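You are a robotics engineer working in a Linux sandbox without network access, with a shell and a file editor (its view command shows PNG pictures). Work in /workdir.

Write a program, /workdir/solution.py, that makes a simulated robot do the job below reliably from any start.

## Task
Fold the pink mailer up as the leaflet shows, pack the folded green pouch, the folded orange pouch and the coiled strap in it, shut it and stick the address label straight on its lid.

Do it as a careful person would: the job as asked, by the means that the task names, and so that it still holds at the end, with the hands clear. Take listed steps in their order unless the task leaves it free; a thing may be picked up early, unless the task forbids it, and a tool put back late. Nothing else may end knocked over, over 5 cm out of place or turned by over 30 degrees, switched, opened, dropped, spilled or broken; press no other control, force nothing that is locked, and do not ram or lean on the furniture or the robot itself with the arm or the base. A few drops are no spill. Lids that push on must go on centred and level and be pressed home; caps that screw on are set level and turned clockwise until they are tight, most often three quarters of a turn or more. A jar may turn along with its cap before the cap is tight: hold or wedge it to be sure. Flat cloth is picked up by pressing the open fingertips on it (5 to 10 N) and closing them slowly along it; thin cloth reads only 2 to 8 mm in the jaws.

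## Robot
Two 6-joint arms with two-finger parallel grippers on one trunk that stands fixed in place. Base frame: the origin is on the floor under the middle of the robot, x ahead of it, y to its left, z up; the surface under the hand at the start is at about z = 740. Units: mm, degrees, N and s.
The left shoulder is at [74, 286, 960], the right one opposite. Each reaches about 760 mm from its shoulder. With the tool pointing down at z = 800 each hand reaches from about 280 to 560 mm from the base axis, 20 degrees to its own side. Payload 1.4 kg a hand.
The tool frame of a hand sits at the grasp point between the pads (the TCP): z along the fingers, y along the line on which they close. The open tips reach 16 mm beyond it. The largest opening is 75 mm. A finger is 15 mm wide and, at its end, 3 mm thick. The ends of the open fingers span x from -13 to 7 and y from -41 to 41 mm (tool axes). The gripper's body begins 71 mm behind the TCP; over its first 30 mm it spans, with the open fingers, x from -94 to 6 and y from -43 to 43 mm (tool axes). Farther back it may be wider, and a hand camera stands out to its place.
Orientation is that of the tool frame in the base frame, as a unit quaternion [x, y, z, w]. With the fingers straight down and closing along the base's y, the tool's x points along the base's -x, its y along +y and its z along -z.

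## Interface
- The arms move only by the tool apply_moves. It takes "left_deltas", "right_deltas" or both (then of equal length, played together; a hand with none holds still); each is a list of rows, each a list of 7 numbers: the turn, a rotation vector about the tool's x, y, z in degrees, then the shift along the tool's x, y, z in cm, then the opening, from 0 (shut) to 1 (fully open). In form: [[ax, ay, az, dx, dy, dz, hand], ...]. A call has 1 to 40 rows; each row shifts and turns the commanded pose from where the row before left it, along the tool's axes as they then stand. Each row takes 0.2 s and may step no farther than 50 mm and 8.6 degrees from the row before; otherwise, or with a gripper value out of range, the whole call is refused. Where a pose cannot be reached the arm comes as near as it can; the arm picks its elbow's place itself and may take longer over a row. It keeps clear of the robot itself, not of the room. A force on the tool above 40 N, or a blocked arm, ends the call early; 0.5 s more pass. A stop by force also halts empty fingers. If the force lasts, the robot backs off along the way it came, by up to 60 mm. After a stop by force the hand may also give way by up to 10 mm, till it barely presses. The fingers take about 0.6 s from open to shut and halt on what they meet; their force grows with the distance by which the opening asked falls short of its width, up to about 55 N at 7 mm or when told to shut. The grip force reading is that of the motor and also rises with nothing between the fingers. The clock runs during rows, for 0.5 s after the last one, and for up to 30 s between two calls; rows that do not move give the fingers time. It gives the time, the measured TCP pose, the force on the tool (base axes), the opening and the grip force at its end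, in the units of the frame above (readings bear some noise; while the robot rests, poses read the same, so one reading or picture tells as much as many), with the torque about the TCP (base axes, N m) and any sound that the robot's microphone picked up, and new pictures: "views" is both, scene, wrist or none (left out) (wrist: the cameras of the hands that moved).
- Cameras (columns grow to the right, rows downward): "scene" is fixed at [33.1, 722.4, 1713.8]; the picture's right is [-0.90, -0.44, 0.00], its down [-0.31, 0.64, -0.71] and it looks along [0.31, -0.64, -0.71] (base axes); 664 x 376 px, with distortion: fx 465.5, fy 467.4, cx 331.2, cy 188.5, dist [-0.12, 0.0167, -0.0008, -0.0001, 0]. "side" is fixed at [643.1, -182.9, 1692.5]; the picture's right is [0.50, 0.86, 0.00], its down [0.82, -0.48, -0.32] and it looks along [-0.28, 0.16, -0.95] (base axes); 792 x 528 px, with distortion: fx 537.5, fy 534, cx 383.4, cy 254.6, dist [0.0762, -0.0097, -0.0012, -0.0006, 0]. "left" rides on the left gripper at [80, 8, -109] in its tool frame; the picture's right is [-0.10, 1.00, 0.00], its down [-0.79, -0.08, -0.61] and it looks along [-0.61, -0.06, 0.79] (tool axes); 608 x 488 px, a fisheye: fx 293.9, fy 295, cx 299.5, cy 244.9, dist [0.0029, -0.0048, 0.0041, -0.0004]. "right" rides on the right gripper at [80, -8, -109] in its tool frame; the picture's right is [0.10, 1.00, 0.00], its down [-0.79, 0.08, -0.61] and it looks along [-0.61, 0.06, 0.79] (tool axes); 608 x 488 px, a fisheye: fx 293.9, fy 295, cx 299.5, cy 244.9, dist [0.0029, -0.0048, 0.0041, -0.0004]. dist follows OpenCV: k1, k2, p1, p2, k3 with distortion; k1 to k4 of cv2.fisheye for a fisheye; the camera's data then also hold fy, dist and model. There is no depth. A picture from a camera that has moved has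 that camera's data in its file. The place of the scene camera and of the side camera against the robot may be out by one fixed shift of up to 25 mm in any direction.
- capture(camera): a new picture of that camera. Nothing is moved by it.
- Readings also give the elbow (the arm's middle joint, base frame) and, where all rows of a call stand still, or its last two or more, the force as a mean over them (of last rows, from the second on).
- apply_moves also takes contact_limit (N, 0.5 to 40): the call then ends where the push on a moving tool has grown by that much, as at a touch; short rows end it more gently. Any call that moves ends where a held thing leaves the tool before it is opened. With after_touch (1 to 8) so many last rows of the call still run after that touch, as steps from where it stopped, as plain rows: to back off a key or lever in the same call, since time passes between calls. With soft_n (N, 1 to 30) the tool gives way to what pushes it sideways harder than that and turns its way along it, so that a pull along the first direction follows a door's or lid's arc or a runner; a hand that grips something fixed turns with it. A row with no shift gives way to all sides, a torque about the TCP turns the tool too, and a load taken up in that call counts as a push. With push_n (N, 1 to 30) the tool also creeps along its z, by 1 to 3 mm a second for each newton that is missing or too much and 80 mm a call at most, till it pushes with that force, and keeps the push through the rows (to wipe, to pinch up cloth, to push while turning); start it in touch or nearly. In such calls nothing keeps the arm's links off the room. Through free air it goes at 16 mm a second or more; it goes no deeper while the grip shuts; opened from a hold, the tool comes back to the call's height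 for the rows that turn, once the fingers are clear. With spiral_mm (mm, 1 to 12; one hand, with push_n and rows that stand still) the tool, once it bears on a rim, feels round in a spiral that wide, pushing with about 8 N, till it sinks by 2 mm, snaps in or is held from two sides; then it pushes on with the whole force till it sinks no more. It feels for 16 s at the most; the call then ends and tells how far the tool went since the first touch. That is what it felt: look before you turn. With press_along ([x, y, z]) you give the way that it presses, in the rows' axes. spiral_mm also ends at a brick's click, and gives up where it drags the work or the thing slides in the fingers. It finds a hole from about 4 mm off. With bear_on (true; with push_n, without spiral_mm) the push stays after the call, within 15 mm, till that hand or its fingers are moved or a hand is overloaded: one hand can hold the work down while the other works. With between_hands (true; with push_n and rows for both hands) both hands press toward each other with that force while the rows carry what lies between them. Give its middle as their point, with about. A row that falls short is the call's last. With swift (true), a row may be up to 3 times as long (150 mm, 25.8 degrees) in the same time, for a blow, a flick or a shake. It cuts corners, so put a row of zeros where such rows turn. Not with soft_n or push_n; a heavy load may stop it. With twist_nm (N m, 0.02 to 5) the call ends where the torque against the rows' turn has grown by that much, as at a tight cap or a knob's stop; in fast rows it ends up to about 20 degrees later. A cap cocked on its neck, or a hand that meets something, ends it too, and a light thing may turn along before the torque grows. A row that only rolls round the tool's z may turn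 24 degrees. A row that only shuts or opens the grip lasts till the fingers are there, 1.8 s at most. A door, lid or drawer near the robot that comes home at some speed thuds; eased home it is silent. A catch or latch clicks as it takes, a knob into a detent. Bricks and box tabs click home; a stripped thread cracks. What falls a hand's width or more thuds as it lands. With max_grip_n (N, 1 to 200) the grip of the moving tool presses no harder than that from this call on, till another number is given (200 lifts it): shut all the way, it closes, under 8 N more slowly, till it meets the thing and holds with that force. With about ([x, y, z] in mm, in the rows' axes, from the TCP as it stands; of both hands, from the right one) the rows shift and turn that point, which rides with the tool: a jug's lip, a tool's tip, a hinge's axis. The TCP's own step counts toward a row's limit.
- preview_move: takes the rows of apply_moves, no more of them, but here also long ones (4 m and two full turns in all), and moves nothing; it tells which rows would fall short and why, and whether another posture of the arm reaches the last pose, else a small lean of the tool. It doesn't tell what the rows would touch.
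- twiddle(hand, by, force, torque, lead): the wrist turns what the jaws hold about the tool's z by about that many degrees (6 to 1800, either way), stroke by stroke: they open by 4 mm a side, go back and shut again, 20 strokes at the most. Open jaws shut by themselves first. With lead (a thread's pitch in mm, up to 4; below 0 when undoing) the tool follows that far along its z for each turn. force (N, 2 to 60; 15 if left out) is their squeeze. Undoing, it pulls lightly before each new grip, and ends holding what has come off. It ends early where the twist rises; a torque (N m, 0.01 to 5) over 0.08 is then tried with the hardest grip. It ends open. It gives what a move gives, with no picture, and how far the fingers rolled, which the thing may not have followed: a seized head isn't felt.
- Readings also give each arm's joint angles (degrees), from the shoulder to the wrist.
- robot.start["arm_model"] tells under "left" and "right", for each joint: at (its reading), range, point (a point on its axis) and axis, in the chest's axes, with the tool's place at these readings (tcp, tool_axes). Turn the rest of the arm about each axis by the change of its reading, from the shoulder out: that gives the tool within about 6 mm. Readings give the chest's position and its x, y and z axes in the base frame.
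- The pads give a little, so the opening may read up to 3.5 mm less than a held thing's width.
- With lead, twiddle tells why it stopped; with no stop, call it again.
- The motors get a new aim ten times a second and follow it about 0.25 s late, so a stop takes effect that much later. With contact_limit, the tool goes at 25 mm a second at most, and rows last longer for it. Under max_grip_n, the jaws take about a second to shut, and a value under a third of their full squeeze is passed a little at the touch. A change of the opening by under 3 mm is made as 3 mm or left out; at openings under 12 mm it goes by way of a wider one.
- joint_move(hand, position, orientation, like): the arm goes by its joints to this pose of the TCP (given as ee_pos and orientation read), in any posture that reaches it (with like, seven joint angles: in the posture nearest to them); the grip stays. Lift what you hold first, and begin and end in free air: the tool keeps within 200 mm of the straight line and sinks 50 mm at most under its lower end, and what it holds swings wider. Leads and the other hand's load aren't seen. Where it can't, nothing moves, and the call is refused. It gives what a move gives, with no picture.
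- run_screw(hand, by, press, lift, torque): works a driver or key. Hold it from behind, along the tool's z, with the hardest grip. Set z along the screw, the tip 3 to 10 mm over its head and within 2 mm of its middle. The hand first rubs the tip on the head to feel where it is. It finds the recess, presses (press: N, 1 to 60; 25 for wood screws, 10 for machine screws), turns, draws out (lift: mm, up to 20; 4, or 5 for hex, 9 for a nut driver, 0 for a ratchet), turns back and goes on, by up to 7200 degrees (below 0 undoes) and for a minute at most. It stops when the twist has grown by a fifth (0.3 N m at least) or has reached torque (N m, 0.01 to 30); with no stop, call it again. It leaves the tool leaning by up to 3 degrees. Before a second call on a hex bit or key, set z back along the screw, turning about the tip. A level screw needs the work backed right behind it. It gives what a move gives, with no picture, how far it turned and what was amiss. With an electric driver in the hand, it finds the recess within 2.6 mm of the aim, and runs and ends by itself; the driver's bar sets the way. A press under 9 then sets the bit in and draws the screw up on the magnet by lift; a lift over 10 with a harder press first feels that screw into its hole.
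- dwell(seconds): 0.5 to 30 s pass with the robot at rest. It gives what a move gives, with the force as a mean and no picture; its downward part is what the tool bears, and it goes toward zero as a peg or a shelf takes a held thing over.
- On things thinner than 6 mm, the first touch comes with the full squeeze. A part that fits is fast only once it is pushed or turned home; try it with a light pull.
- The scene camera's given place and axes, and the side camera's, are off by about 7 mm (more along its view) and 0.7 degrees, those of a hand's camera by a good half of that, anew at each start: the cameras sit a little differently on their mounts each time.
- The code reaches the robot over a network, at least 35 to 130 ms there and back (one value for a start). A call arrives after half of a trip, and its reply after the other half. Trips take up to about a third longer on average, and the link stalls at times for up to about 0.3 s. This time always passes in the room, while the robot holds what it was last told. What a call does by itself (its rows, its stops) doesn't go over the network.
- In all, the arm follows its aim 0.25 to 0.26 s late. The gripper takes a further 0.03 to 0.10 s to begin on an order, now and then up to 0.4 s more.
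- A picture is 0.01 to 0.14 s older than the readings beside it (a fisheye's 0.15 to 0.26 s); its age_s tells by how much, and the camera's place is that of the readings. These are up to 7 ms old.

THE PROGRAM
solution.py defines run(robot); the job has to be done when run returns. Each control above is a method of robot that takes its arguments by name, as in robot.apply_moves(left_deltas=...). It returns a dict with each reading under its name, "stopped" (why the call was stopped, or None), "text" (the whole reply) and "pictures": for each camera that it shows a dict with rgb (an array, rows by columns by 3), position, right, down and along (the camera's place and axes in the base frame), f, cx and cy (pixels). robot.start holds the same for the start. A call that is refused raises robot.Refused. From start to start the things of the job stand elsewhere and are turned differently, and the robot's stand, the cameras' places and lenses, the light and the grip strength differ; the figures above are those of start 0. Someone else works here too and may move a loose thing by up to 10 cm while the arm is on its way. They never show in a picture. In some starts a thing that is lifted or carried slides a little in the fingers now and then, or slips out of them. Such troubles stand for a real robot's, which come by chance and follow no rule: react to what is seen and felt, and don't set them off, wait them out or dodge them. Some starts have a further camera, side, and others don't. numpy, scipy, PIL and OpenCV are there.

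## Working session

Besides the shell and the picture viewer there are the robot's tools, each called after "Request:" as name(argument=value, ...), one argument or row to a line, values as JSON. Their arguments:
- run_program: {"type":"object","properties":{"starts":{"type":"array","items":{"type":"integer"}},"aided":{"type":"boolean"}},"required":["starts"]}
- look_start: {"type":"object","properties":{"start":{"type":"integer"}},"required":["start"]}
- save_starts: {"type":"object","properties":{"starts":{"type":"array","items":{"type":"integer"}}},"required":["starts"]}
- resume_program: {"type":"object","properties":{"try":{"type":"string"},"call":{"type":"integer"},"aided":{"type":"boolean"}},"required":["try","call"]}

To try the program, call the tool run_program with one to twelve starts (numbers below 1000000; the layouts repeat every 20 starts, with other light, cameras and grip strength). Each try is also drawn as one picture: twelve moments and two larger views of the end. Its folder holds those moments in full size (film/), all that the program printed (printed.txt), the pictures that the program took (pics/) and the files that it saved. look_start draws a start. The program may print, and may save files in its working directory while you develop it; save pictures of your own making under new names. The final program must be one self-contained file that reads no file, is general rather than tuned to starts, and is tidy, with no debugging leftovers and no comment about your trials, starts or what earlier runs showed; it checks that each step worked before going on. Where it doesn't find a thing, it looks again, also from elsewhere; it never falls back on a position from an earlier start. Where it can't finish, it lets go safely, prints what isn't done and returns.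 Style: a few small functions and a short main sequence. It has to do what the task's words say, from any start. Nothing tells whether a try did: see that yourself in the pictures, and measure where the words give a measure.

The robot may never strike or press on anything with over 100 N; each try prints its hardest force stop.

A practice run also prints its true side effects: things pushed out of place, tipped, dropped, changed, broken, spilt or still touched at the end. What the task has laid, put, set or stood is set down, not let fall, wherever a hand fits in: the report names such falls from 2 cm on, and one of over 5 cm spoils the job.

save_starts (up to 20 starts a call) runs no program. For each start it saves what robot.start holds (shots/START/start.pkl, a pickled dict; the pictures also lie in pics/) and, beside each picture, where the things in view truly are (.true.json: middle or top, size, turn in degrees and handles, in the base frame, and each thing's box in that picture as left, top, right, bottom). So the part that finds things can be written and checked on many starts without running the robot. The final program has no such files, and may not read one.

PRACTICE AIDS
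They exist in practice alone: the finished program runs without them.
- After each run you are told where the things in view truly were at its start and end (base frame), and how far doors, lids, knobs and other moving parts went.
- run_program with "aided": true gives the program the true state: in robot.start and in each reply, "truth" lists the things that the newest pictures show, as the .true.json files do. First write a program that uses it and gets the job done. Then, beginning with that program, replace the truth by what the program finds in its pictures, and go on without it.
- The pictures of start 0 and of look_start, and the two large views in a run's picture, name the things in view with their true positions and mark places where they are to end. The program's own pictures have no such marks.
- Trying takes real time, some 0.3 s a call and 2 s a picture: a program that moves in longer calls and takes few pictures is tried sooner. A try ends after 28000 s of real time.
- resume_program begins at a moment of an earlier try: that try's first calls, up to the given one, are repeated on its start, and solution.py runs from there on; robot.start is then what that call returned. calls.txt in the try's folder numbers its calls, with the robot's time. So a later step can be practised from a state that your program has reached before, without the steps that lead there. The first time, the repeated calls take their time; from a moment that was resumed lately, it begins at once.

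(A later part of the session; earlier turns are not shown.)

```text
truly, at the end (base frame, mm): pink mailer middle [406.0, -31.0, 741.0], turned -94.0 degrees; folded green pouch middle [418.0, -9.0, 752.0], turned -93.0 degrees; pink mailer inside top [410.0, -31.0, 743.0], turned -94.0 degrees; folded orange pouch middle [416.0, -4.0, 770.0], turned 87.0 degrees; coiled strap middle [416.0, -81.0, 752.0], turned 8.0 degrees; address label middle [401.0, -52.0, 802.0], turned -92.0 degrees; pink mailer left wall top middle [413.0, 62.0, 803.0], turned to 82.1 degrees (shut 90.0, open 0.0); pink mailer right wall top middle [400.0, -123.0, 803.0], turned to 83.4 degrees (shut 90.0, open 0.0); pink mailer left front ear middle [381.0, 64.0, 771.0], turned to 89.5 degrees (shut 90.0, open 0.0); pink mailer left outer wall middle [413.0, 65.0, 772.0], turned to 89.6 degrees (shut 90.0, open 0.0); pink mailer right outer wall middle [399.0, -126.0, 772.0], turned to 89.6 degrees (shut 90.0, open 0.0); pink mailer left lid wing middle [413.0, 54.0, 778.0], turned to 89.0 degrees (shut 90.0, open 0.0); pink mailer left inner wall middle [413.0, 58.0, 773.0], turned to 97.2 degrees (shut 90.0, open 0.0); pink mailer right lid wing middle [401.0, -114.0, 778.0], turned to 92.4 degrees (shut 90.0, open 0.0); pink mailer right inner wall middle [400.0, -119.0, 773.0], turned to 95.9 degrees (shut 90.0, open 0.0); pink mailer right front ear middle [368.0, -121.0, 771.0], turned to 89.5 degrees (shut 90.0, open 0.0)
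truly, parts that move: pink mailer front wall turns from 90 (shut) to 0 (open) degrees: -0 at the start, -0 to 149.1 on the way, 89.2 at the end; pink mailer left front ear turns from 90 (shut) to 0 (open) degrees: -0 at the start, -37.3 to 155.4 on the way, 89.5 at the end; pink mailer left outer wall turns from 90 (shut) to 0 (open) degrees: -0 at the start, -0.1 to 90.4 on the way, 89.6 at the end; pink mailer right front ear turns from 90 (shut) to 0 (open) degrees: -0 at the start, -37.3 to 152.9 on the way, 89.5 at the end; pink mailer left wall top turns from 90 (shut) to 0 (open) degrees: 0 at the start, 0 to 98.1 on the way, 82.1 at the end; pink mailer back wall turns from 90 (shut) to 0 (open) degrees: -0 at the start, -0 to 155.4 on the way, 91.2 at the end; pink mailer right outer wall turns from 90 (shut) to 0 (open) degrees: -0 at the start, -0.1 to 90.4 on the way, 89.6 at the end; pink mailer left back ear turns from 90 (shut) to 0 (open) degrees: 0 at the start, -55.3 to 152.4 on the way, 89.5 at the end
The mailer is folded, packed, shut and labelled.

start 17: the program ran to its end; ended at 797 s after 473 calls; force stops 0; side effects: post box right roll is still touched; post box left side is still touched; post box right inner is still touched; picture: runs/086_start17/film.png
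truly, at the start (base frame, mm): pink mailer middle [432.0, 53.0, 741.0], turned -83.0 degrees; folded green pouch middle [533.0, -237.0, 749.0], turned -147.0 degrees; pink mailer inside top [436.0, 53.0, 743.0], turned -83.0 degrees; folded orange pouch middle [525.0, -388.0, 749.0], turned -115.0 degrees; coiled strap middle [322.0, -145.0, 749.0], turned -45.0 degrees; address label middle [642.0, 353.0, 815.0], turned -117.0 degrees; pink mailer right inner wall middle [455.0, -139.0, 741.0], turned to 0.0 degrees (shut 90.0, open 0.0); pink mailer right front ear middle [361.0, -74.0, 741.0], turned to -0.0 degrees (shut 90.0, open 0.0); pink mailer right wall top middle [451.0, -106.0, 741.0], turned to 0.0 degrees (shut 90.0, open 0.0); pink mailer right outer wall middle [447.0, -73.0, 741.0], turned to -0.0 degrees (shut 90.0, open 0.0); pink mailer right back ear middle [531.0, -53.0, 741.0], turned to 0.0 degrees (shut 90.0, open 0.0); pink mailer left inner wall middle [408.0, 245.0, 741.0], turned to 0.0 degrees (shut 90.0, open 0.0); pink mailer front wall middle [346.0, 42.0, 741.0], turned to 0.0 degrees (shut 90.0, open 0.0); pink mailer left wall top middle [412.0, 212.0, 741.0], turned to 0.0 degrees (shut 90.0, open 0.0); pink mailer left front ear middle [332.0, 159.0, 741.0], turned to -0.0 degrees (shut 90.0, open 0.0); pink mailer left outer wall middle [416.0, 178.0, 741.0], turned to -0.0 degrees (shut 90.0, open 0.0)
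truly, at the end (base frame, mm): pink mailer middle [278.0, -127.0, 788.0], turned -49.0 degrees; folded green pouch middle [428.0, -347.0, 749.0], turned -156.0 degrees; folded orange pouch middle [525.0, -388.0, 749.0], turned -115.0 degrees; coiled strap middle [310.0, -339.0, 749.0], turned 10.0 degrees; address label middle [642.0, 353.0, 815.0], turned -117.0 degrees; pink mailer right wall top middle [344.0, -199.0, 896.0], turned to 14.5 degrees (shut 90.0, open 0.0); pink mailer right inner wall middle [338.0, -190.0, 928.0], turned to 18.9 degrees (shut 90.0, open 0.0); pink mailer right outer wall middle [339.0, -195.0, 863.0], turned to 49.5 degrees (shut 90.0, open 0.0); pink mailer right back ear middle [350.0, -158.0, 858.0], turned to 84.9 degrees (shut 90.0, open 0.0); pink mailer right front ear middle [300.0, -198.0, 859.0], turned to 88.8 degrees (shut 90.0, open 0.0); pink mailer right lid wing middle [355.0, -115.0, 939.0], turned to 0.0 degrees (shut 90.0, open 0.0); pink mailer back wall middle [313.0, -78.0, 813.0], turned to 88.2 degrees (shut 90.0, open 0.0); pink mailer lid middle [292.0, -44.0, 888.0], turned to -0.1 degrees (shut 90.0, open 0.0); pink mailer front wall middle [226.0, -152.0, 818.0], turned to 90.4 degrees (shut 90.0, open 0.0); pink mailer tuck flap middle [272.0, -11.0, 960.0], turned to 0.2 degrees (shut 90.0, open 0.0); pink mailer left lid wing middle [230.0, 27.0, 839.0], turned to 1.0 degrees (shut 90.0, open 0.0)
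truly, parts that move: pink mailer right inner wall turns from 90 (shut) to 0 (open) degrees: 0 at the start, 0 to 58.7 on the way, 18.9 at the end; pink mailer right front ear turns from 90 (shut) to 0 (open) degrees: -0 at the start, -60.2 to 158.3 on the way, 88.8 at the end; pink mailer right wall top turns from 90 (shut) to 0 (open) degrees: 0 at the start, 0 to 43.6 on the way, 14.5 at the end; pink mailer right outer wall turns from 90 (shut) to 0 (open) degrees: -0 at the start, -0.1 to 90.8 on the way, 49.5 at the end; pink mailer right back ear turns from 90 (shut) to 0 (open) degrees: 0 at the start, -35.2 to 146.6 on the way, 84.9 at the end; pink mailer left inner wall turns from 90 (shut) to 0 (open) degrees: 0 at the start, 0 to 110.5 on the way, 88.7 at the end; pink mailer front wall turns from 90 (shut) to 0 (open) degrees: 0 at the start, 0 to 155.4 on the way, 90.4 at the end; pink mailer left wall top turns from 90 (shut) to 0 (open) degrees: 0 at the start, -0.2 to 97.7 on the way, 90.6 at the end
fold the ears in: the front ear is stuck
roll a side over: the mailer is not seen clearly
Stopped: the mailer is not seen clearly. Not done: fold sides, pack, close mailer, label mailer.

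start 1: the program ran to its end; ended at 985 s after 583 calls; force stops 1, the hardest at 40 N; side effects: none; picture: runs/086_start1/film.png
truly, at the start (base frame, mm): pink mailer middle [390.0, 30.0, 741.0], turned -79.0 degrees; folded green pouch middle [590.0, -368.0, 749.0], turned -75.0 degrees; pink mailer inside top [394.0, 31.0, 743.0], turned -79.0 degrees; folded orange pouch middle [447.0, -394.0, 749.0], turned 95.0 degrees; coiled strap middle [584.0, -140.0, 749.0], turned -96.0 degrees; address label middle [617.0, 230.0, 815.0], turned -74.0 degrees; pink mailer left inner wall middle [353.0, 220.0, 741.0], turned to 0.0 degrees (shut 90.0, open 0.0); pink mailer left wall top middle [359.0, 188.0, 741.0], turned to 0.0 degrees (shut 90.0, open 0.0); pink mailer left outer wall middle [366.0, 154.0, 741.0], turned to -0.0 degrees (shut 90.0, open 0.0); pink mailer left front ear middle [283.0, 129.0, 741.0], turned to -0.0 degrees (shut 90.0, open 0.0); pink mailer left back ear middle [452.0, 162.0, 741.0], turned to 0.0 degrees (shut 90.0, open 0.0); pink mailer left lid wing middle [539.0, 168.0, 741.0], turned to 0.0 degrees (shut 90.0, open 0.0)
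truly, at the end (base frame, mm): pink mailer middle [403.0, -35.0, 741.0], turned -91.0 degrees; address label middle [401.0, -57.0, 802.0], turned -91.0 degrees; pink mailer right wall top middle [401.0, -127.0, 803.0], turned to 86.0 degrees (shut 90.0, open 0.0); pink mailer left wall top middle [404.0, 58.0, 803.0], turned to 84.3 degrees (shut 90.0, open 0.0); pink mailer right outer wall middle [401.0, -131.0, 772.0], turned to 89.6 degrees (shut 90.0, open 0.0); pink mailer left outer wall middle [404.0, 61.0, 772.0], turned to 89.6 degrees (shut 90.0, open 0.0); pink mailer left lid wing middle [405.0, 50.0, 778.0], turned to 89.0 degrees (shut 90.0, open 0.0); pink mailer right lid wing middle [402.0, -119.0, 778.0], turned to 91.1 degrees (shut 90.0, open 0.0); pink mailer left inner wall middle [404.0, 54.0, 773.0], turned to 94.9 degrees (shut 90.0, open 0.0); pink mailer right inner wall middle [401.0, -123.0, 773.0], turned to 93.3 degrees (shut 90.0, open 0.0); pink mailer lid middle [403.0, -35.0, 800.0], turned to 91.3 degrees (shut 90.0, open 0.0); pink mailer front wall middle [346.0, -34.0, 772.0], turned to 89.3 degrees (shut 90.0, open 0.0); pink mailer tuck flap middle [349.0, -34.0, 771.0], turned to 88.3 degrees (shut 90.0, open 0.0); pink mailer back wall middle [459.0, -35.0, 772.0], turned to 91.1 degrees (shut 90.0, open 0.0); label feeder middle [658.0, 242.0, 777.0], turned -74.0 degrees
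truly, parts that move: pink mailer left inner wall turns from 90 (shut) to 0 (open) degrees: 0 at the start, 0 to 108.4 on the way, 94.9 at the end; pink mailer left wall top turns from 90 (shut) to 0 (open) degrees: 0 at the start, -0.5 to 98.9 on the way, 84.3 at the end; pink mailer left outer wall turns from 90 (shut) to 0 (open) degrees: -0 at the start, -0.1 to 90.4 on the way, 89.6 at the end; pink mailer left front ear turns from 90 (shut) to 0 (open) degrees: -0 at the start, -31.4 to 154.2 on the way, 89.5 at the end; pink mailer left back ear turns from 90 (shut) to 0 (open) degrees: 0 at the start, -33.8 to 148 on the way, 89.5 at the end; pink mailer left lid wing turns from 90 (shut) to 0 (open) degrees: 0 at the start, 0 to 150.8 on the way, 89 at the end; pink mailer right inner wall turns from 90 (shut) to 0 (open) degrees: 0 at the start, 0 to 106.5 on the way, 93.3 at the end; pink mailer right wall top turns from 90 (shut) to 0 (open) degrees: 0 at the start, 0 to 98.8 on the way, 86 at the end
stick the label on: stopped in row 1 (left hand): the force on the tool passed its limit at 40 N (the readings are from after the stop); the commanded pose is now the measured one
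The mailer is folded, packed, shut and labelled.

start 2: the program ran to its end; ended at 996 s after 574 calls; force stops 0; side effects: none; picture: runs/086_start2/film.png
truly, at the start (base frame, mm): pink mailer middle [386.0, 62.0, 741.0], turned -87.0 degrees; folded green pouch middle [393.0, -261.0, 749.0], turned -82.0 degrees; pink mailer inside top [390.0, 62.0, 743.0], turned -87.0 degrees; folded orange pouch middle [282.0, -381.0, 749.0], turned -125.0 degrees; coiled strap middle [514.0, -123.0, 749.0], turned 172.0 degrees; address label middle [563.0, 319.0, 815.0], turned -85.0 degrees; pink mailer front wall middle [299.0, 57.0, 741.0], turned to 0.0 degrees (shut 90.0, open 0.0); pink mailer left front ear middle [294.0, 175.0, 741.0], turned to -0.0 degrees (shut 90.0, open 0.0); pink mailer left outer wall middle [379.0, 188.0, 741.0], turned to -0.0 degrees (shut 90.0, open 0.0); pink mailer left wall top middle [377.0, 222.0, 741.0], turned to 0.0 degrees (shut 90.0, open 0.0); pink mailer right front ear middle [306.0, -60.0, 741.0], turned to -0.0 degrees (shut 90.0, open 0.0); pink mailer back wall middle [473.0, 67.0, 741.0], turned to -0.0 degrees (shut 90.0, open 0.0); pink mailer right outer wall middle [393.0, -64.0, 741.0], turned to -0.0 degrees (shut 90.0, open 0.0); pink mailer left back ear middle [465.0, 184.0, 741.0], turned to 0.0 degrees (shut 90.0, open 0.0); pink mailer left inner wall middle [375.0, 255.0, 741.0], turned to 0.0 degrees (shut 90.0, open 0.0); pink mailer right wall top middle [394.0, -98.0, 741.0], turned to 0.0 degrees (shut 90.0, open 0.0)
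truly, at the end (base frame, mm): pink mailer middle [404.0, -26.0, 741.0], turned -91.0 degrees; folded green pouch middle [413.0, -3.0, 752.0], turned 93.0 degrees; pink mailer inside top [408.0, -26.0, 743.0], turned -91.0 degrees; folded orange pouch middle [411.0, -4.0, 770.0], turned 87.0 degrees; coiled strap middle [413.0, -80.0, 752.0], turned -42.0 degrees; address label middle [407.0, -47.0, 802.0], turned -91.0 degrees; pink mailer left wall top middle [406.0, 67.0, 803.0], turned to 84.2 degrees (shut 90.0, open 0.0); pink mailer right wall top middle [402.0, -119.0, 803.0], turned to 83.2 degrees (shut 90.0, open 0.0); pink mailer left front ear middle [374.0, 67.0, 771.0], turned to 89.5 degrees (shut 90.0, open 0.0); pink mailer left outer wall middle [406.0, 70.0, 772.0], turned to 89.6 degrees (shut 90.0, open 0.0); pink mailer left lid wing middle [407.0, 58.0, 778.0], turned to 90.5 degrees (shut 90.0, open 0.0); pink mailer left inner wall middle [406.0, 63.0, 773.0], turned to 95.1 degrees (shut 90.0, open 0.0); pink mailer right outer wall middle [402.0, -122.0, 772.0], turned to 89.6 degrees (shut 90.0, open 0.0); pink mailer right lid wing middle [403.0, -110.0, 778.0], turned to 90.4 degrees (shut 90.0, open 0.0); pink mailer right front ear middle [370.0, -118.0, 771.0], turned to 89.5 degrees (shut 90.0, open 0.0); pink mailer right inner wall middle [402.0, -115.0, 773.0], turned to 96.1 degrees (shut 90.0, open 0.0)
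truly, parts that move: pink mailer front wall turns from 90 (shut) to 0 (open) degrees: 0 at the start, 0 to 149.8 on the way, 89.3 at the end; pink mailer left front ear turns from 90 (shut) to 0 (open) degrees: -0 at the start, -40.2 to 154.7 on the way, 89.5 at the end; pink mailer left outer wall turns from 90 (shut) to 0 (open) degrees: -0 at the start, -0.1 to 90.4 on the way, 89.6 at the end; pink mailer left wall top turns from 90 (shut) to 0 (open) degrees: 0 at the start, 0 to 98.3 on the way, 84.2 at the end; pink mailer right front ear turns from 90 (shut) to 0 (open) degrees: -0 at the start, -40.2 to 155 on the way, 89.5 at the end; pink mailer back wall turns from 90 (shut) to 0 (open) degrees: -0 at the start, -0 to 149.6 on the way, 91.2 at the end; pink mailer right outer wall turns from 90 (shut) to 0 (open) degrees: -0 at the start, -0.1 to 90.4 on the way, 89.6 at the end; pink mailer left back ear turns from 90 (shut) to 0 (open) degrees: 0 at the start, -33.6 to 149.7 on the way, 89.5 at the end
The mailer is folded, packed, shut and labelled.

start 3: the program ran to its end; ended at 960 s after 570 calls; force stops 0; side effects: none; picture: runs/086_start3/film.png
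truly, at the start (base frame, mm): pink mailer middle [331.0, 190.0, 741.0], turned -98.0 degrees; folded green pouch middle [597.0, -19.0, 749.0], turned 33.0 degrees; pink mailer inside top [335.0, 189.0, 743.0], turned -98.0 degrees; folded orange pouch middle [414.0, -257.0, 749.0], turned 73.0 degrees; coiled strap middle [288.0, -168.0, 749.0], turned -82.0 degrees; address label middle [636.0, 461.0, 815.0], turned -56.0 degrees; pink mailer right inner wall middle [303.0, -2.0, 741.0], turned to 0.0 degrees (shut 90.0, open 0.0); pink mailer right wall top middle [308.0, 31.0, 741.0], turned to 0.0 degrees (shut 90.0, open 0.0); pink mailer right outer wall middle [312.0, 64.0, 741.0], turned to -0.0 degrees (shut 90.0, open 0.0); pink mailer right back ear middle [399.0, 61.0, 741.0], turned to 0.0 degrees (shut 90.0, open 0.0); pink mailer front wall middle [245.0, 202.0, 741.0], turned to 0.0 degrees (shut 90.0, open 0.0); pink mailer right front ear middle [229.0, 86.0, 741.0], turned to -0.0 degrees (shut 90.0, open 0.0); pink mailer right lid wing middle [487.0, 58.0, 741.0], turned to 0.0 degrees (shut 90.0, open 0.0); pink mailer left front ear middle [264.0, 318.0, 741.0], turned to -0.0 degrees (shut 90.0, open 0.0); pink mailer back wall middle [417.0, 177.0, 741.0], turned to -0.0 degrees (shut 90.0, open 0.0); pink mailer left outer wall middle [350.0, 315.0, 741.0], turned to -0.0 degrees (shut 90.0, open 0.0)
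truly, at the end (base frame, mm): pink mailer middle [411.0, 5.0, 741.0], turned -92.0 degrees; folded green pouch middle [421.0, 28.0, 752.0], turned 86.0 degrees; pink mailer inside top [415.0, 5.0, 743.0], turned -92.0 degrees; folded orange pouch middle [418.0, 32.0, 770.0], turned 87.0 degrees; coiled strap middle [418.0, -40.0, 752.0], turned 45.0 degrees; address label middle [408.0, -17.0, 802.0], turned -92.0 degrees; pink mailer left wall top middle [414.0, 98.0, 803.0], turned to 86.3 degrees (shut 90.0, open 0.0); pink mailer right wall top middle [407.0, -88.0, 803.0], turned to 86.4 degrees (shut 90.0, open 0.0); pink mailer left front ear middle [382.0, 99.0, 771.0], turned to 89.5 degrees (shut 90.0, open 0.0); pink mailer left outer wall middle [414.0, 101.0, 772.0], turned to 89.6 degrees (shut 90.0, open 0.0); pink mailer left lid wing middle [414.0, 90.0, 778.0], turned to 89.2 degrees (shut 90.0, open 0.0); pink mailer right outer wall middle [407.0, -91.0, 772.0], turned to 89.6 degrees (shut 90.0, open 0.0); pink mailer left inner wall middle [414.0, 94.0, 773.0], turned to 93.0 degrees (shut 90.0, open 0.0); pink mailer right lid wing middle [408.0, -79.0, 778.0], turned to 91.0 degrees (shut 90.0, open 0.0); pink mailer right front ear middle [376.0, -86.0, 771.0], turned to 89.5 degrees (shut 90.0, open 0.0); pink mailer right inner wall middle [408.0, -84.0, 773.0], turned to 92.9 degrees (shut 90.0, open 0.0)
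truly, parts that move: pink mailer right inner wall turns from 90 (shut) to 0 (open) degrees: 0 at the start, 0 to 110.2 on the way, 92.9 at the end; pink mailer right wall top turns from 90 (shut) to 0 (open) degrees: 0 at the start, 0 to 99 on the way, 86.4 at the end; pink mailer right outer wall turns from 90 (shut) to 0 (open) degrees: -0 at the start, -0.1 to 90.4 on the way, 89.6 at the end; pink mailer right back ear turns from 90 (shut) to 0 (open) degrees: 0 at the start, -43.1 to 149.3 on the way, 89.5 at the end; pink mailer front wall turns from 90 (shut) to 0 (open) degrees: 0 at the start, 0 to 151.1 on the way, 89.2 at the end; pink mailer right front ear turns from 90 (shut) to 0 (open) degrees: -0 at the start, -45 to 154.7 on the way, 89.5 at the end; pink mailer right lid wing turns from 90 (shut) to 0 (open) degrees: 0 at the start, 0 to 161 on the way, 91 at the end; pink mailer left front ear turns from 90 (shut) to 0 (open) degrees: -0 at the start, -45 to 154.3 on the way, 89.5 at the end
The mailer is folded, packed, shut and labelled.
```

```bash
cd /workdir; cat tmp/lg.sh; cut -c1-210 runs/086_start5/log.txt | tail -42
```

```text
#!/bin/bash
# lg.sh run from S... : condensed logs
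R=$1; F=$2; shift; shift
for S in "$@"; do echo "== $S"; awk -v a=$F '$1+0>=a || $1 !~ /^[0-9]+$/' /workdir/runs/${R}_start$S/log.txt | grep -v "find .*pouch 0.[5-9]\|find strap 0.[5-9]\|find label 0.[5-9]\|CALIBRATE\|find mailer 0.[5-9]" | sed -E 's/ +/ /g; s/ \(the readings are from after the stop\)//; s/; the commanded pose is now the measured one//; s/, approached as far as the arm can: row [0-9]+//; s/ \(1 is at the shoulder\)//; s/(solve \[[^]]*\]).*/\1/; s/^ //' | awk '{ if ($3 ~ /^[A-Z_]+$/ && $3!="END" && $3!="TROUBLE") {printf "%s", (p?"\n":""); p=1; printf "%s", $0} else if (p && $3=="look") {$1="";$2="";$3=""; print " ->" $0; p=0} else {if (p) print ""; p=0; print}} END{print ""}' | sed -E 's/ +/ /g' | cut -c1-${W:-200}; done
  4     4 find mailer 0.63 (420,-88,24) err(-5,13,2)
  4     4 CALIBRATE
 44    48  solve [0.9 1.5 0.6 0.6 0.5 0.8 0.8 0.5 3.2 0.9 0.9] (418,-115,19) err(-17,-12,-3) [3.1 2.6 1.4] [-6.1 -0.1  6.9]
 65    71 find green pouch 0.80 (422,-404,42) err(31,0,180)
 65    71 find orange pouch 0.62 (298,-356,6) err(-24,-10,-9)
 65    71 find strap 0.69 (602,-232,0) err(6,37,-158)
 65    71 find label 0.81 (406,272,-102) err(15,11,-1)
 65    71 stations (335,-120,-90) (395,-120,-90)
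 65    71 SET_ASIDE green pouch
 72    81  picked green pouch 0.74 (421,-398,39) err(28,-5,177) (421,-398,-141) (14, 10, 0, 75) 45.5
 78    88 SET_ASIDE orange pouch
 84    96  picked orange pouch 0.67 (297,-353,11) err(-25,-7,-4) (297,-353,-169) (4, 10, 0, 75) 45.9
 90   103 SET_ASIDE strap
 97   114  picked strap 0.63 (615,-229,0) err(-5,29,-158) (615,-229,160) (22, 0, 0, 75) 38.5
107   125 look (416,-112,19) err(-17,-8,-3)
107   125 SLIDE_BLANK
121   154  fit 76 0.49 (361,-124,-66)
123   154  look (369,-140,-62) err(5,-18,-2)
123   154 SLIDE_BLANK
136   174  look (324,-119,-81) err(8,-15,-3)
136   174 SLIDE_BLANK
149   191  look (322,-118,-81) err(8,-15,-2)
149   191 SLIDE_BLANK
162   208  look (326,-119,-84) err(8,-15,-3)
162   208 SLIDE_BLANK
175   225  look (325,-117,-84) err(9,-16,-3)
179   227 END cpu 7 (325,-117,-84) err(9,-16,-3)
```

```bash
cd /workdir && cat src/c_job.py
```

```text
# ---------------------------------------------------------------- moving and looking

def wrench(T, force, point=TIP):
    """A force at a point of the hand, as force and torque about the tool."""
    return np.r_[force, np.cross(T[:3, :3] @ point / 1000, force)]


def unloaded(way):
    return way._replace(load=NO_LOAD)


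def raised(way, height):
    return way._replace(pose=pose(p=height * Z) @ way.pose, load=NO_LOAD)


def withdrawn(way, distance):
    return way._replace(pose=way.pose @ pose(p=-distance * Z), load=NO_LOAD)


class Job:
    """The robot, and all that is known about the things on the table."""

    def __init__(self, robot):
        self.robot, self.reading = robot, robot.start
        self.arms = {s: Arm(robot.start, s) for s in (RIGHT, LEFT)}
        self.box, self.angles, self.fixed = None, dict(FLAT), set()
        self.sightings, self.views, self.things = [], [], {}
        self.done, self.clicks = set(), 0
        self.table = self.stations = None

    def call(self, control, **arguments):
        try:
            reply = getattr(self.robot, control)(**arguments)
        except self.robot.Refused as refusal:
            raise Trouble(f"{control} was refused: {refusal}")
        self.reading = {**self.reading, **reply}
        self.clicks += sum(line.count("click") for line in reply["text"].split("\n") if line.startswith("heard"))
        for arm in self.arms.values():
            rough = np.array(self.reading[arm.name + "_joint angles"])[JOINTS]
            arm.joints = arm.inverse(read_pose(self.reading, arm.name), rough)[0]
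        return reply

    def gap(self, s):
        return self.reading[self.arms[s].name + "_finger_gap"]

    def tip(self, s):
        """Where the fingertips are in the mailer's frame, mirrored for the left hand."""
        return place(inv(self.box) @ self.arms[s].true_pose(), TIP) * (s, 1, 1)

    def lag(self, s):
        """How far the fingertips are from where they should be."""
        return np.linalg.norm(place(self.arms[s].true_pose(), TIP) - place(self.arms[s].goal.pose, TIP))

    def way(self, s, point, along, camera=NEAR, gap=0, force=(0, 0, 0), pad=None, depth=0, share=1, frame=None):
        """A way point with the fingertips at a point; with pad, the one fingertip on that side."""
        frame, mirror = self.box if frame is None else frame, np.array([s, 1.0, 1.0])
        R, tip = aim(mirror * along, mirror * camera), TIP - depth * Z
        if pad is not None:
            tip = tip + Y * gap / 2 * np.sign(R[:, 1] @ (mirror * pad))
        T = frame @ pose(R, mirror * point - R @ tip)
        return Way(T, gap, wrench(T, frame[:3, :3] @ (mirror * force), tip * (1, share, 1)))

    def move(self, routes, speed=150, spin=38, **options):
        """Take one or both hands through their way points."""
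        aims, joints = [], {s: self.arms[s].joints for s in routes}
        for ways in zip(*routes.values()):
            legs = {s: (self.arms[s].goal, way) for s, way in zip(routes, ways)}
            count = int(np.ceil(max(max(*np.divide(apart(a.pose, b.pose), (speed / 5, spin / 5)),
                                        np.linalg.norm(b.load[:3] - a.load[:3]) / 3, 0.5) for a, b in legs.values()) - 1e-6))
            for t in np.arange(1, count + 1) / count:
                aims.append({})
                for s, (a, b) in legs.items():
                    arm = self.arms[s]
                    arm.goal = Way(blend(a.pose, b.pose, t), a.gap + (b.gap - a.gap) * t, a.load + (b.load - a.load) * t)
                    joints[s] = arm.joints_for(arm.goal, joints[s])
                    aims[-1][s] = arm.nearest(joints[s]), arm.goal.gap
        self.play(aims, options)

    def bridge(self, aims):
        """Put aims in between wherever one row cannot get from one to the next."""
        last, rows = {s: arm.command for s, arm in self.arms.items()}, []
        for aimed in aims:
            count = int(max(np.divide(apart(last[s], T), (48, 8.4)).max() for s, (T, _) in aimed.items())) + 1
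            rows += [{s: (blend(last[s], T, k / count), gap) for s, (T, gap) in aimed.items()} for k in range(1, count + 1)]
            last.update({s: T for s, (T, _) in aimed.items()})
        return rows

    def play(self, aims, options):
        """Send the aims as rows; go on after a harmless stop or a row that fell short."""
        hitches = 0
        while aims:
            aims, rows = self.bridge(aims), {}
            for aimed in aims[:40]:
                for s, (T, gap) in aimed.items():
                    arm = self.arms[s]
                    step, arm.command, arm.gap = inv(arm.command) @ T, T, gap
                    row = [*rotvec(step[:3, :3]), *step[:3, 3] / 10, np.clip(gap / 75, 0, 1)]
                    rows.setdefault(arm.name + "_deltas", []).append([float(x) for x in row])
            reply = self.call("apply_moves", **rows, **options)
            fault = re.search(r"(?:stopped in|out of reach[^\n]*?) row (\d+)", reply["text"])
            if not fault and not reply["stopped"]:
                aims = aims[40:]
                continue
            wanted = {s: (arm.command, arm.gap) for s, arm in self.arms.items()}
            for s, arm in self.arms.items():
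                if reply["stopped"]:
                    arm.command = read_pose(self.reading, arm.name)
                elif s in aims[0] and not self.take_bearings(arm):
                    arm.command = aims[int(fault.group(1)) - 1][s][0]
            hitches += 1
            if not fault or hitches > 6 or reply["stopped"] and "left the tool" not in reply["stopped"]:
                raise Trouble(reply["stopped"] or "a pose is out of reach")
            row = int(fault.group(1)) - 1 if reply["stopped"] else int(fault.group(1)) + hitches - 1
            aims = [{**wanted, **aimed} if reply["stopped"] else aimed for aimed in aims[row:] or aims[-1:] * (hitches < 2)]

    def take_bearings(self, arm):
        """Make the measured pose the commanded one, if the robot allows it."""
        measured = read_pose(self.reading, arm.name)
        try:
            self.call("joint_move", hand=arm.name, position=list(self.reading[arm.name + "_ee_pos"]),
                      orientation=list(self.reading[arm.name + "_orientation"]),
                      like=list(self.reading[arm.name + "_joint angles"]))
        except Trouble:
            return False
        arm.command = measured
        return True

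    def go(self, s, *ways, **options):
        self.move({s: ways}, **options)

    def travel(self, s, way, **options):
        """Go to a way point in free air, turning the way that the joints can follow."""
        arm = self.arms[s]
        start, end = arm.inverse(arm.goal.pose, arm.joints)[0], arm.inverse(way.pose)[0]
        between = [pose(arm.forward(start + (end - start) * t)[0][:3, :3], blend(arm.goal.pose, way.pose, t)[:3, 3])
                   for t in ((1 / 3, 2 / 3) if apart(arm.goal.pose, way.pose)[1] > 60 else ())]
        self.go(s, *[Way(T, way.gap, NO_LOAD) for T in between], way, speed=220, spin=41, **options)

    def push(self, s, ways, speed=50, share=1.0, spin=35):
        """Move one hand while the other, which holds the mailer down, takes up the sideways push."""
        holder = self.arms[-s].goal

        def counter(way):
            side = -share * way.load[:2]
            side = side * min(1, 6 / (np.linalg.norm(side) + 1e-6))
            return holder._replace(load=wrench(holder.pose, np.r_[side, holder.load[2]]))

        self.move({s: ways, -s: [counter(way) for way in ways]}, speed, spin)

    def catch_up(self, *sides):
        """Push a little harder till the fingertips have made up what friction held them back."""
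        for _ in range(4):
            lags = {s: place(self.arms[s].goal.pose, TIP) - place(self.arms[s].true_pose(), TIP) for s in sides}
            if max(np.linalg.norm(lag) for lag in lags.values()) < 7:
                return
            goals = {s: self.arms[s].goal for s in sides}
            self.move({s: [goal._replace(load=goal.load + wrench(goal.pose, 1.5 * lags[s] / max(np.linalg.norm(lags[s]), 10)))] * 2
                       for s, goal in goals.items()})

    def wait(self, seconds, s=RIGHT):
        self.go(s, *[self.arms[s].goal] * int(seconds * 5))

    def view(self, s):
        """A picture from a hand's camera, once the arm has come to rest."""
        arm, other = self.arms[s], self.arms[-s]
        for _ in range(8):
            before = arm.true_pose()
            self.wait(0.2, s)
            if np.divide(apart(before, arm.true_pose()), (1.2, 0.25)).max() < 1:
                break
        picture = self.call("capture", camera=arm.name)["pictures"][arm.name]
        return View(picture, arm.true_pose() @ arm.camera, arm.solids(self.gap(s))[2:-2] + other.solids(self.gap(-s)))

    def fixed_views(self):
        solids = [part for s, arm in self.arms.items() for part in arm.solids(self.gap(s))]
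        pictures = [self.call("capture", camera=name)["pictures"][name]
                    for name in ("scene", "side") if name in self.robot.start["pictures"]]
        return [View(picture, camera_pose(picture), solids) for picture in pictures]

    def rest_way(self, s):
        """Beside the mailer, out of the other hand's way, with the camera on it."""
        x, y = self.box[:2, 3]
        v, z, leaning, gap = (-25, 190, 40, 75) if "tray" in self.done else (max(min(0, 310 - x), -70), 140, 35, 0)
        along = slant(leaning, np.degrees(np.arctan2(20 - v, 170)))
        return self.way(s, (175, v, z), along, -along * (1, 1, 0), gap, frame=flat(x, y, -90))

    def rest(self, s):
        way = self.rest_way(s)
        distance, angle = apart(self.arms[s].goal.pose, way.pose)
        if distance > 25 or angle > 10:
            self.travel(s, way, max_grip_n=200)

    def look(self, s, unsure=None):
        """From the hand's place of rest, measure where the mailer is and how far its creases are folded."""
        unsure = unsure or {}
        wider = {n: (a - 30, a + 30) for n, a in self.angles.items() if a and n not in self.fixed}
        for side, steps, swing in ((s, ((8, 2), (3, 1)), unsure), (s, ((28, 4), (12, 1), (5, 1)), {**wider, **unsure}),
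                                   (-s, ((28, 4), (12, 1), (5, 1)), {**wider, **unsure})):
            if side != s and self.arms[side].goal.load.any():
                break
            self.rest(side)
            view = self.view(side)
            box, angles = search_mailer(view, self.box, self.angles, swing, steps)
            loose = [n for n in CREASES if (angles[n] or n in swing) and n not in self.fixed]
            _, box, angles, count, share = fit_outline(view, box, angles, loose, (1.0, 0.25), 20.0, (10, 6, 4, 3))
            if count > 50 and share > 0.6:
                self.box, self.angles = box, angles
                return
        raise Trouble("the mailer is not seen clearly")

    def let_go(self):
        """Unload both hands, free what they pinch and draw them back from the work."""
        for s, arm in self.arms.items():
            arm.goal = Way(arm.true_pose(), arm.gap, NO_LOAD)
        for s, arm in sorted(self.arms.items(), key=lambda item: -item[1].goal.pose[2, 3]):
            self.take_bearings(arm)
            if self.box is None or apart(arm.goal.pose, self.rest_way(s).pose)[0] < 30:
                continue
            loose = arm.goal._replace(gap=min(75, self.gap(s) + 12) if self.gap(s) > 1.5 else 0)
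            self.go(s, loose, loose, loose, withdrawn(loose, 50), speed=60, max_grip_n=200)
            u, v, z = self.tip(s)
            self.go(s, raised(arm.goal, max(0, 125 - z)), speed=80)
            if v > 35 and u < 190:
                self.go(s, arm.goal._replace(pose=pose(p=s * (190 - u) * self.box[:3, 0]) @ arm.goal.pose), speed=80)
            self.rest(s)


def until(job, what, done, step, *arguments, tries=3):
    """Do a step till it has worked; after trouble, let go and look anew."""
    for _ in range(tries):
        if done():
            return
        try:
            step(job, *arguments)
        except Trouble as trouble:
            print(f"{what}: {trouble}")
            job.let_go()
            job.look(RIGHT, {n: (a - 60, a + 60) for n, a in job.angles.items() if a and n not in job.fixed})
    if not done():
        raise Trouble(f"could not {what}")


# ---------------------------------------------------------------- getting to know the table

def park(job, s):
    job.travel(s, job.way(s, (400, 0, 210), -Z, gap=75, frame=flat(310, 0, -90)))


def viewpoints(job, s, count):
    """Varied way points from which the camera sees the flat blank behind the open fingers."""
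    arm, random, ways = job.arms[s], np.random.default_rng(len(job.sightings)), []
    sight = unit(TIP - arm.mount[:3, 3])
    for roll in np.linspace(95, -25, count):
        for attempt in range(200):
            target = place(job.box, (random.uniform(-70, 70), random.uniform(0, 150), 0))
            bearing = np.degrees(np.arctan2(*(target - arm.points[0])[1::-1]))
            R = (rot(Z, bearing) @ rot(Y, random.uniform(-45, 8)) @ rot(X, random.uniform(-30, 30))
                 @ rot(Z, s * (roll + random.uniform(-1, 1) * attempt / 2)) @ np.diag([-1.0, 1, -1]))
            ray = R @ sight
            tip = target - ray * random.uniform(95, 170) / max(-ray[2], 0.01)
            way = Way(pose(R, tip - R @ TIP), 75, NO_LOAD)
            hand = place(way.pose, np.vstack(hand_parts(75)))
            if ray[2] < -0.5 and hand[:, 0].max() < 560 and (s * hand[:, 1]).max() < 270 and arm.reaches(way):
                ways.append(way)
                break
    return ways


def solve_errors(job, sightings):
    """Both arms' errors and the blank's places that explain the sightings best; also how far each is off."""
    arms, size = list(job.arms.values()), len(ERROR_MEAN)
    places = {key: box for _, _, _, key, box in sightings}
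    torques = [job.arms[s].weight_torques(q) for s, q, *_ in sightings]

    def errors(x):
        own = dict(zip(job.arms, x[:2 * size].reshape(2, -1)))
        boxes = {key: box @ flat(*d, 0) for (key, box), d in zip(places.items(), x[2 * size:].reshape(-1, 3))}
        misses = [inv(boxes[key] @ eye @ inv(job.arms[s].camera)) @ job.arms[s].true_pose(q, own[s], torque)
                  for (s, q, eye, key, _), torque in zip(sightings, torques)]
        return np.concatenate([np.r_[miss[:3, 3], 4 * rotvec(miss[:3, :3])] for miss in misses])

    prior = np.r_[ERROR_MEAN, ERROR_MEAN, np.zeros(3 * len(places))]
    sigma = np.r_[ERROR_SIGMA, ERROR_SIGMA, np.full(3 * len(places), 50.0)]
    x = prior
    for tolerance in (50, 10, 4):
        x, left = regress(errors, x, prior, sigma, tolerance)
    for arm, own in zip(arms, x[:2 * size].reshape(2, -1)):
        arm.errors = own
        arm.goal = arm.goal._replace(pose=arm.true_pose())
    job.box = list(places.values())[-1] @ flat(*x[-3:], 0)
    return np.abs(left).reshape(-1, 6).max(1)


def calibrate(job):
    """Learn the arms' errors from pictures of the flat blank, which has to lie still meanwhile."""
    for _ in range(3):
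        sightings, views, key = [], [], job.reading["time_s"]
        for s, count in ((RIGHT, 5), (LEFT, 5), (RIGHT, 1)):
            park(job, -s)
            for way in viewpoints(job, s, count):
                job.travel(s, way)
                view = job.view(s)
                box, _ = search_mailer(view, job.box, FLAT, {}, ((30, 4), (14, 1), (6, 1)))
                eye, box, _, agree, share = fit_outline(view, box, FLAT, [], (15.0, 4.0), 0.01, (28, 20, 12, 8, 5, 4))
                if agree > 60 and share > 0.75:
                    job.box = box
                    sightings.append((s, job.arms[s].joints, inv(box) @ eye, key, box))
                    views.append(view)
        if min(sum(s == side for s, *_ in sightings) for side in job.arms) < 3:
            continue
        job.views = job.views[-20:] + list(zip(views, sightings))
        for s, arm in job.arms.items():
            arm.camera = find_mount(arm, [view for view, sighting in job.views if sighting[0] == s])
        if solve_errors(job, job.sightings + sightings)[-len(sightings):].max() < 6:
            job.sightings += sightings
            for view, (s, q, *_) in job.views:
                view.camera = job.arms[s].true_pose(q) @ job.arms[s].camera
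            return
    raise Trouble("could not measure the blank")


def overview(job, s, offsets, x=400):
    """Pictures of the table from high up on the hand's own side."""
    views = []
    for u in offsets:
        job.travel(s, job.way(s, (u, 0, 230), lean(np.interp(u, (20, 220), (16, 0)), 12), (0.85, -0.5, 0), gap=75, frame=flat(x, 0, -90)), max_grip_n=200)
        views.append(job.view(s))
    return views


def locate(job, name, views=()):
    """Find a thing anywhere on the table: in these views, else in new ones from elsewhere."""
    s = LEFT if name == "label" else RIGHT
    for more in (lambda: views, lambda: overview(job, s, (240, 420), 440), job.fixed_views, lambda: overview(job, s, (560, 330), 340)):
        seen = more()
        score, where = find_exactly(name, seen, flat(450, -300 * s, 0), 400) if seen else (0, None)
        if score > 0.4:
            job.things[name] = where
            return
    raise Trouble(f"could not find the {name}")


def survey(job):
    """Find the blank, calibrate on it, then find the other things and the free part of the table."""
    views = [View(picture, camera_pose(picture)) for picture in job.robot.start["pictures"].values()]
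    for s in sorted(job.arms, key=lambda s: s * job.arms[s].goal.pose[1, 3]):
        park(job, s)
    score, job.box = find("mailer", views + job.fixed_views(), flat(380, 0, 0), 320, 8)
    if score < 0.25:
        score, job.box = find("mailer", overview(job, RIGHT, (100, 300)), flat(380, 0, 0), 320, 8)
    if score < 0.25:
        raise Trouble("could not find the mailer")
    calibrate(job)
    seen = {}
    for s, offsets in ((RIGHT, (20, 220, 420, 600)), (LEFT, (200, 400))):
        seen[s] = overview(job, s, offsets)
        park(job, s)
    for name in (*ITEMS, "label"):
        locate(job, name, seen[LEFT if name == "label" else RIGHT])
    job.table = Table(seen[RIGHT] + seen[LEFT] + [view for view, _ in job.views], job.box, job.things)
```

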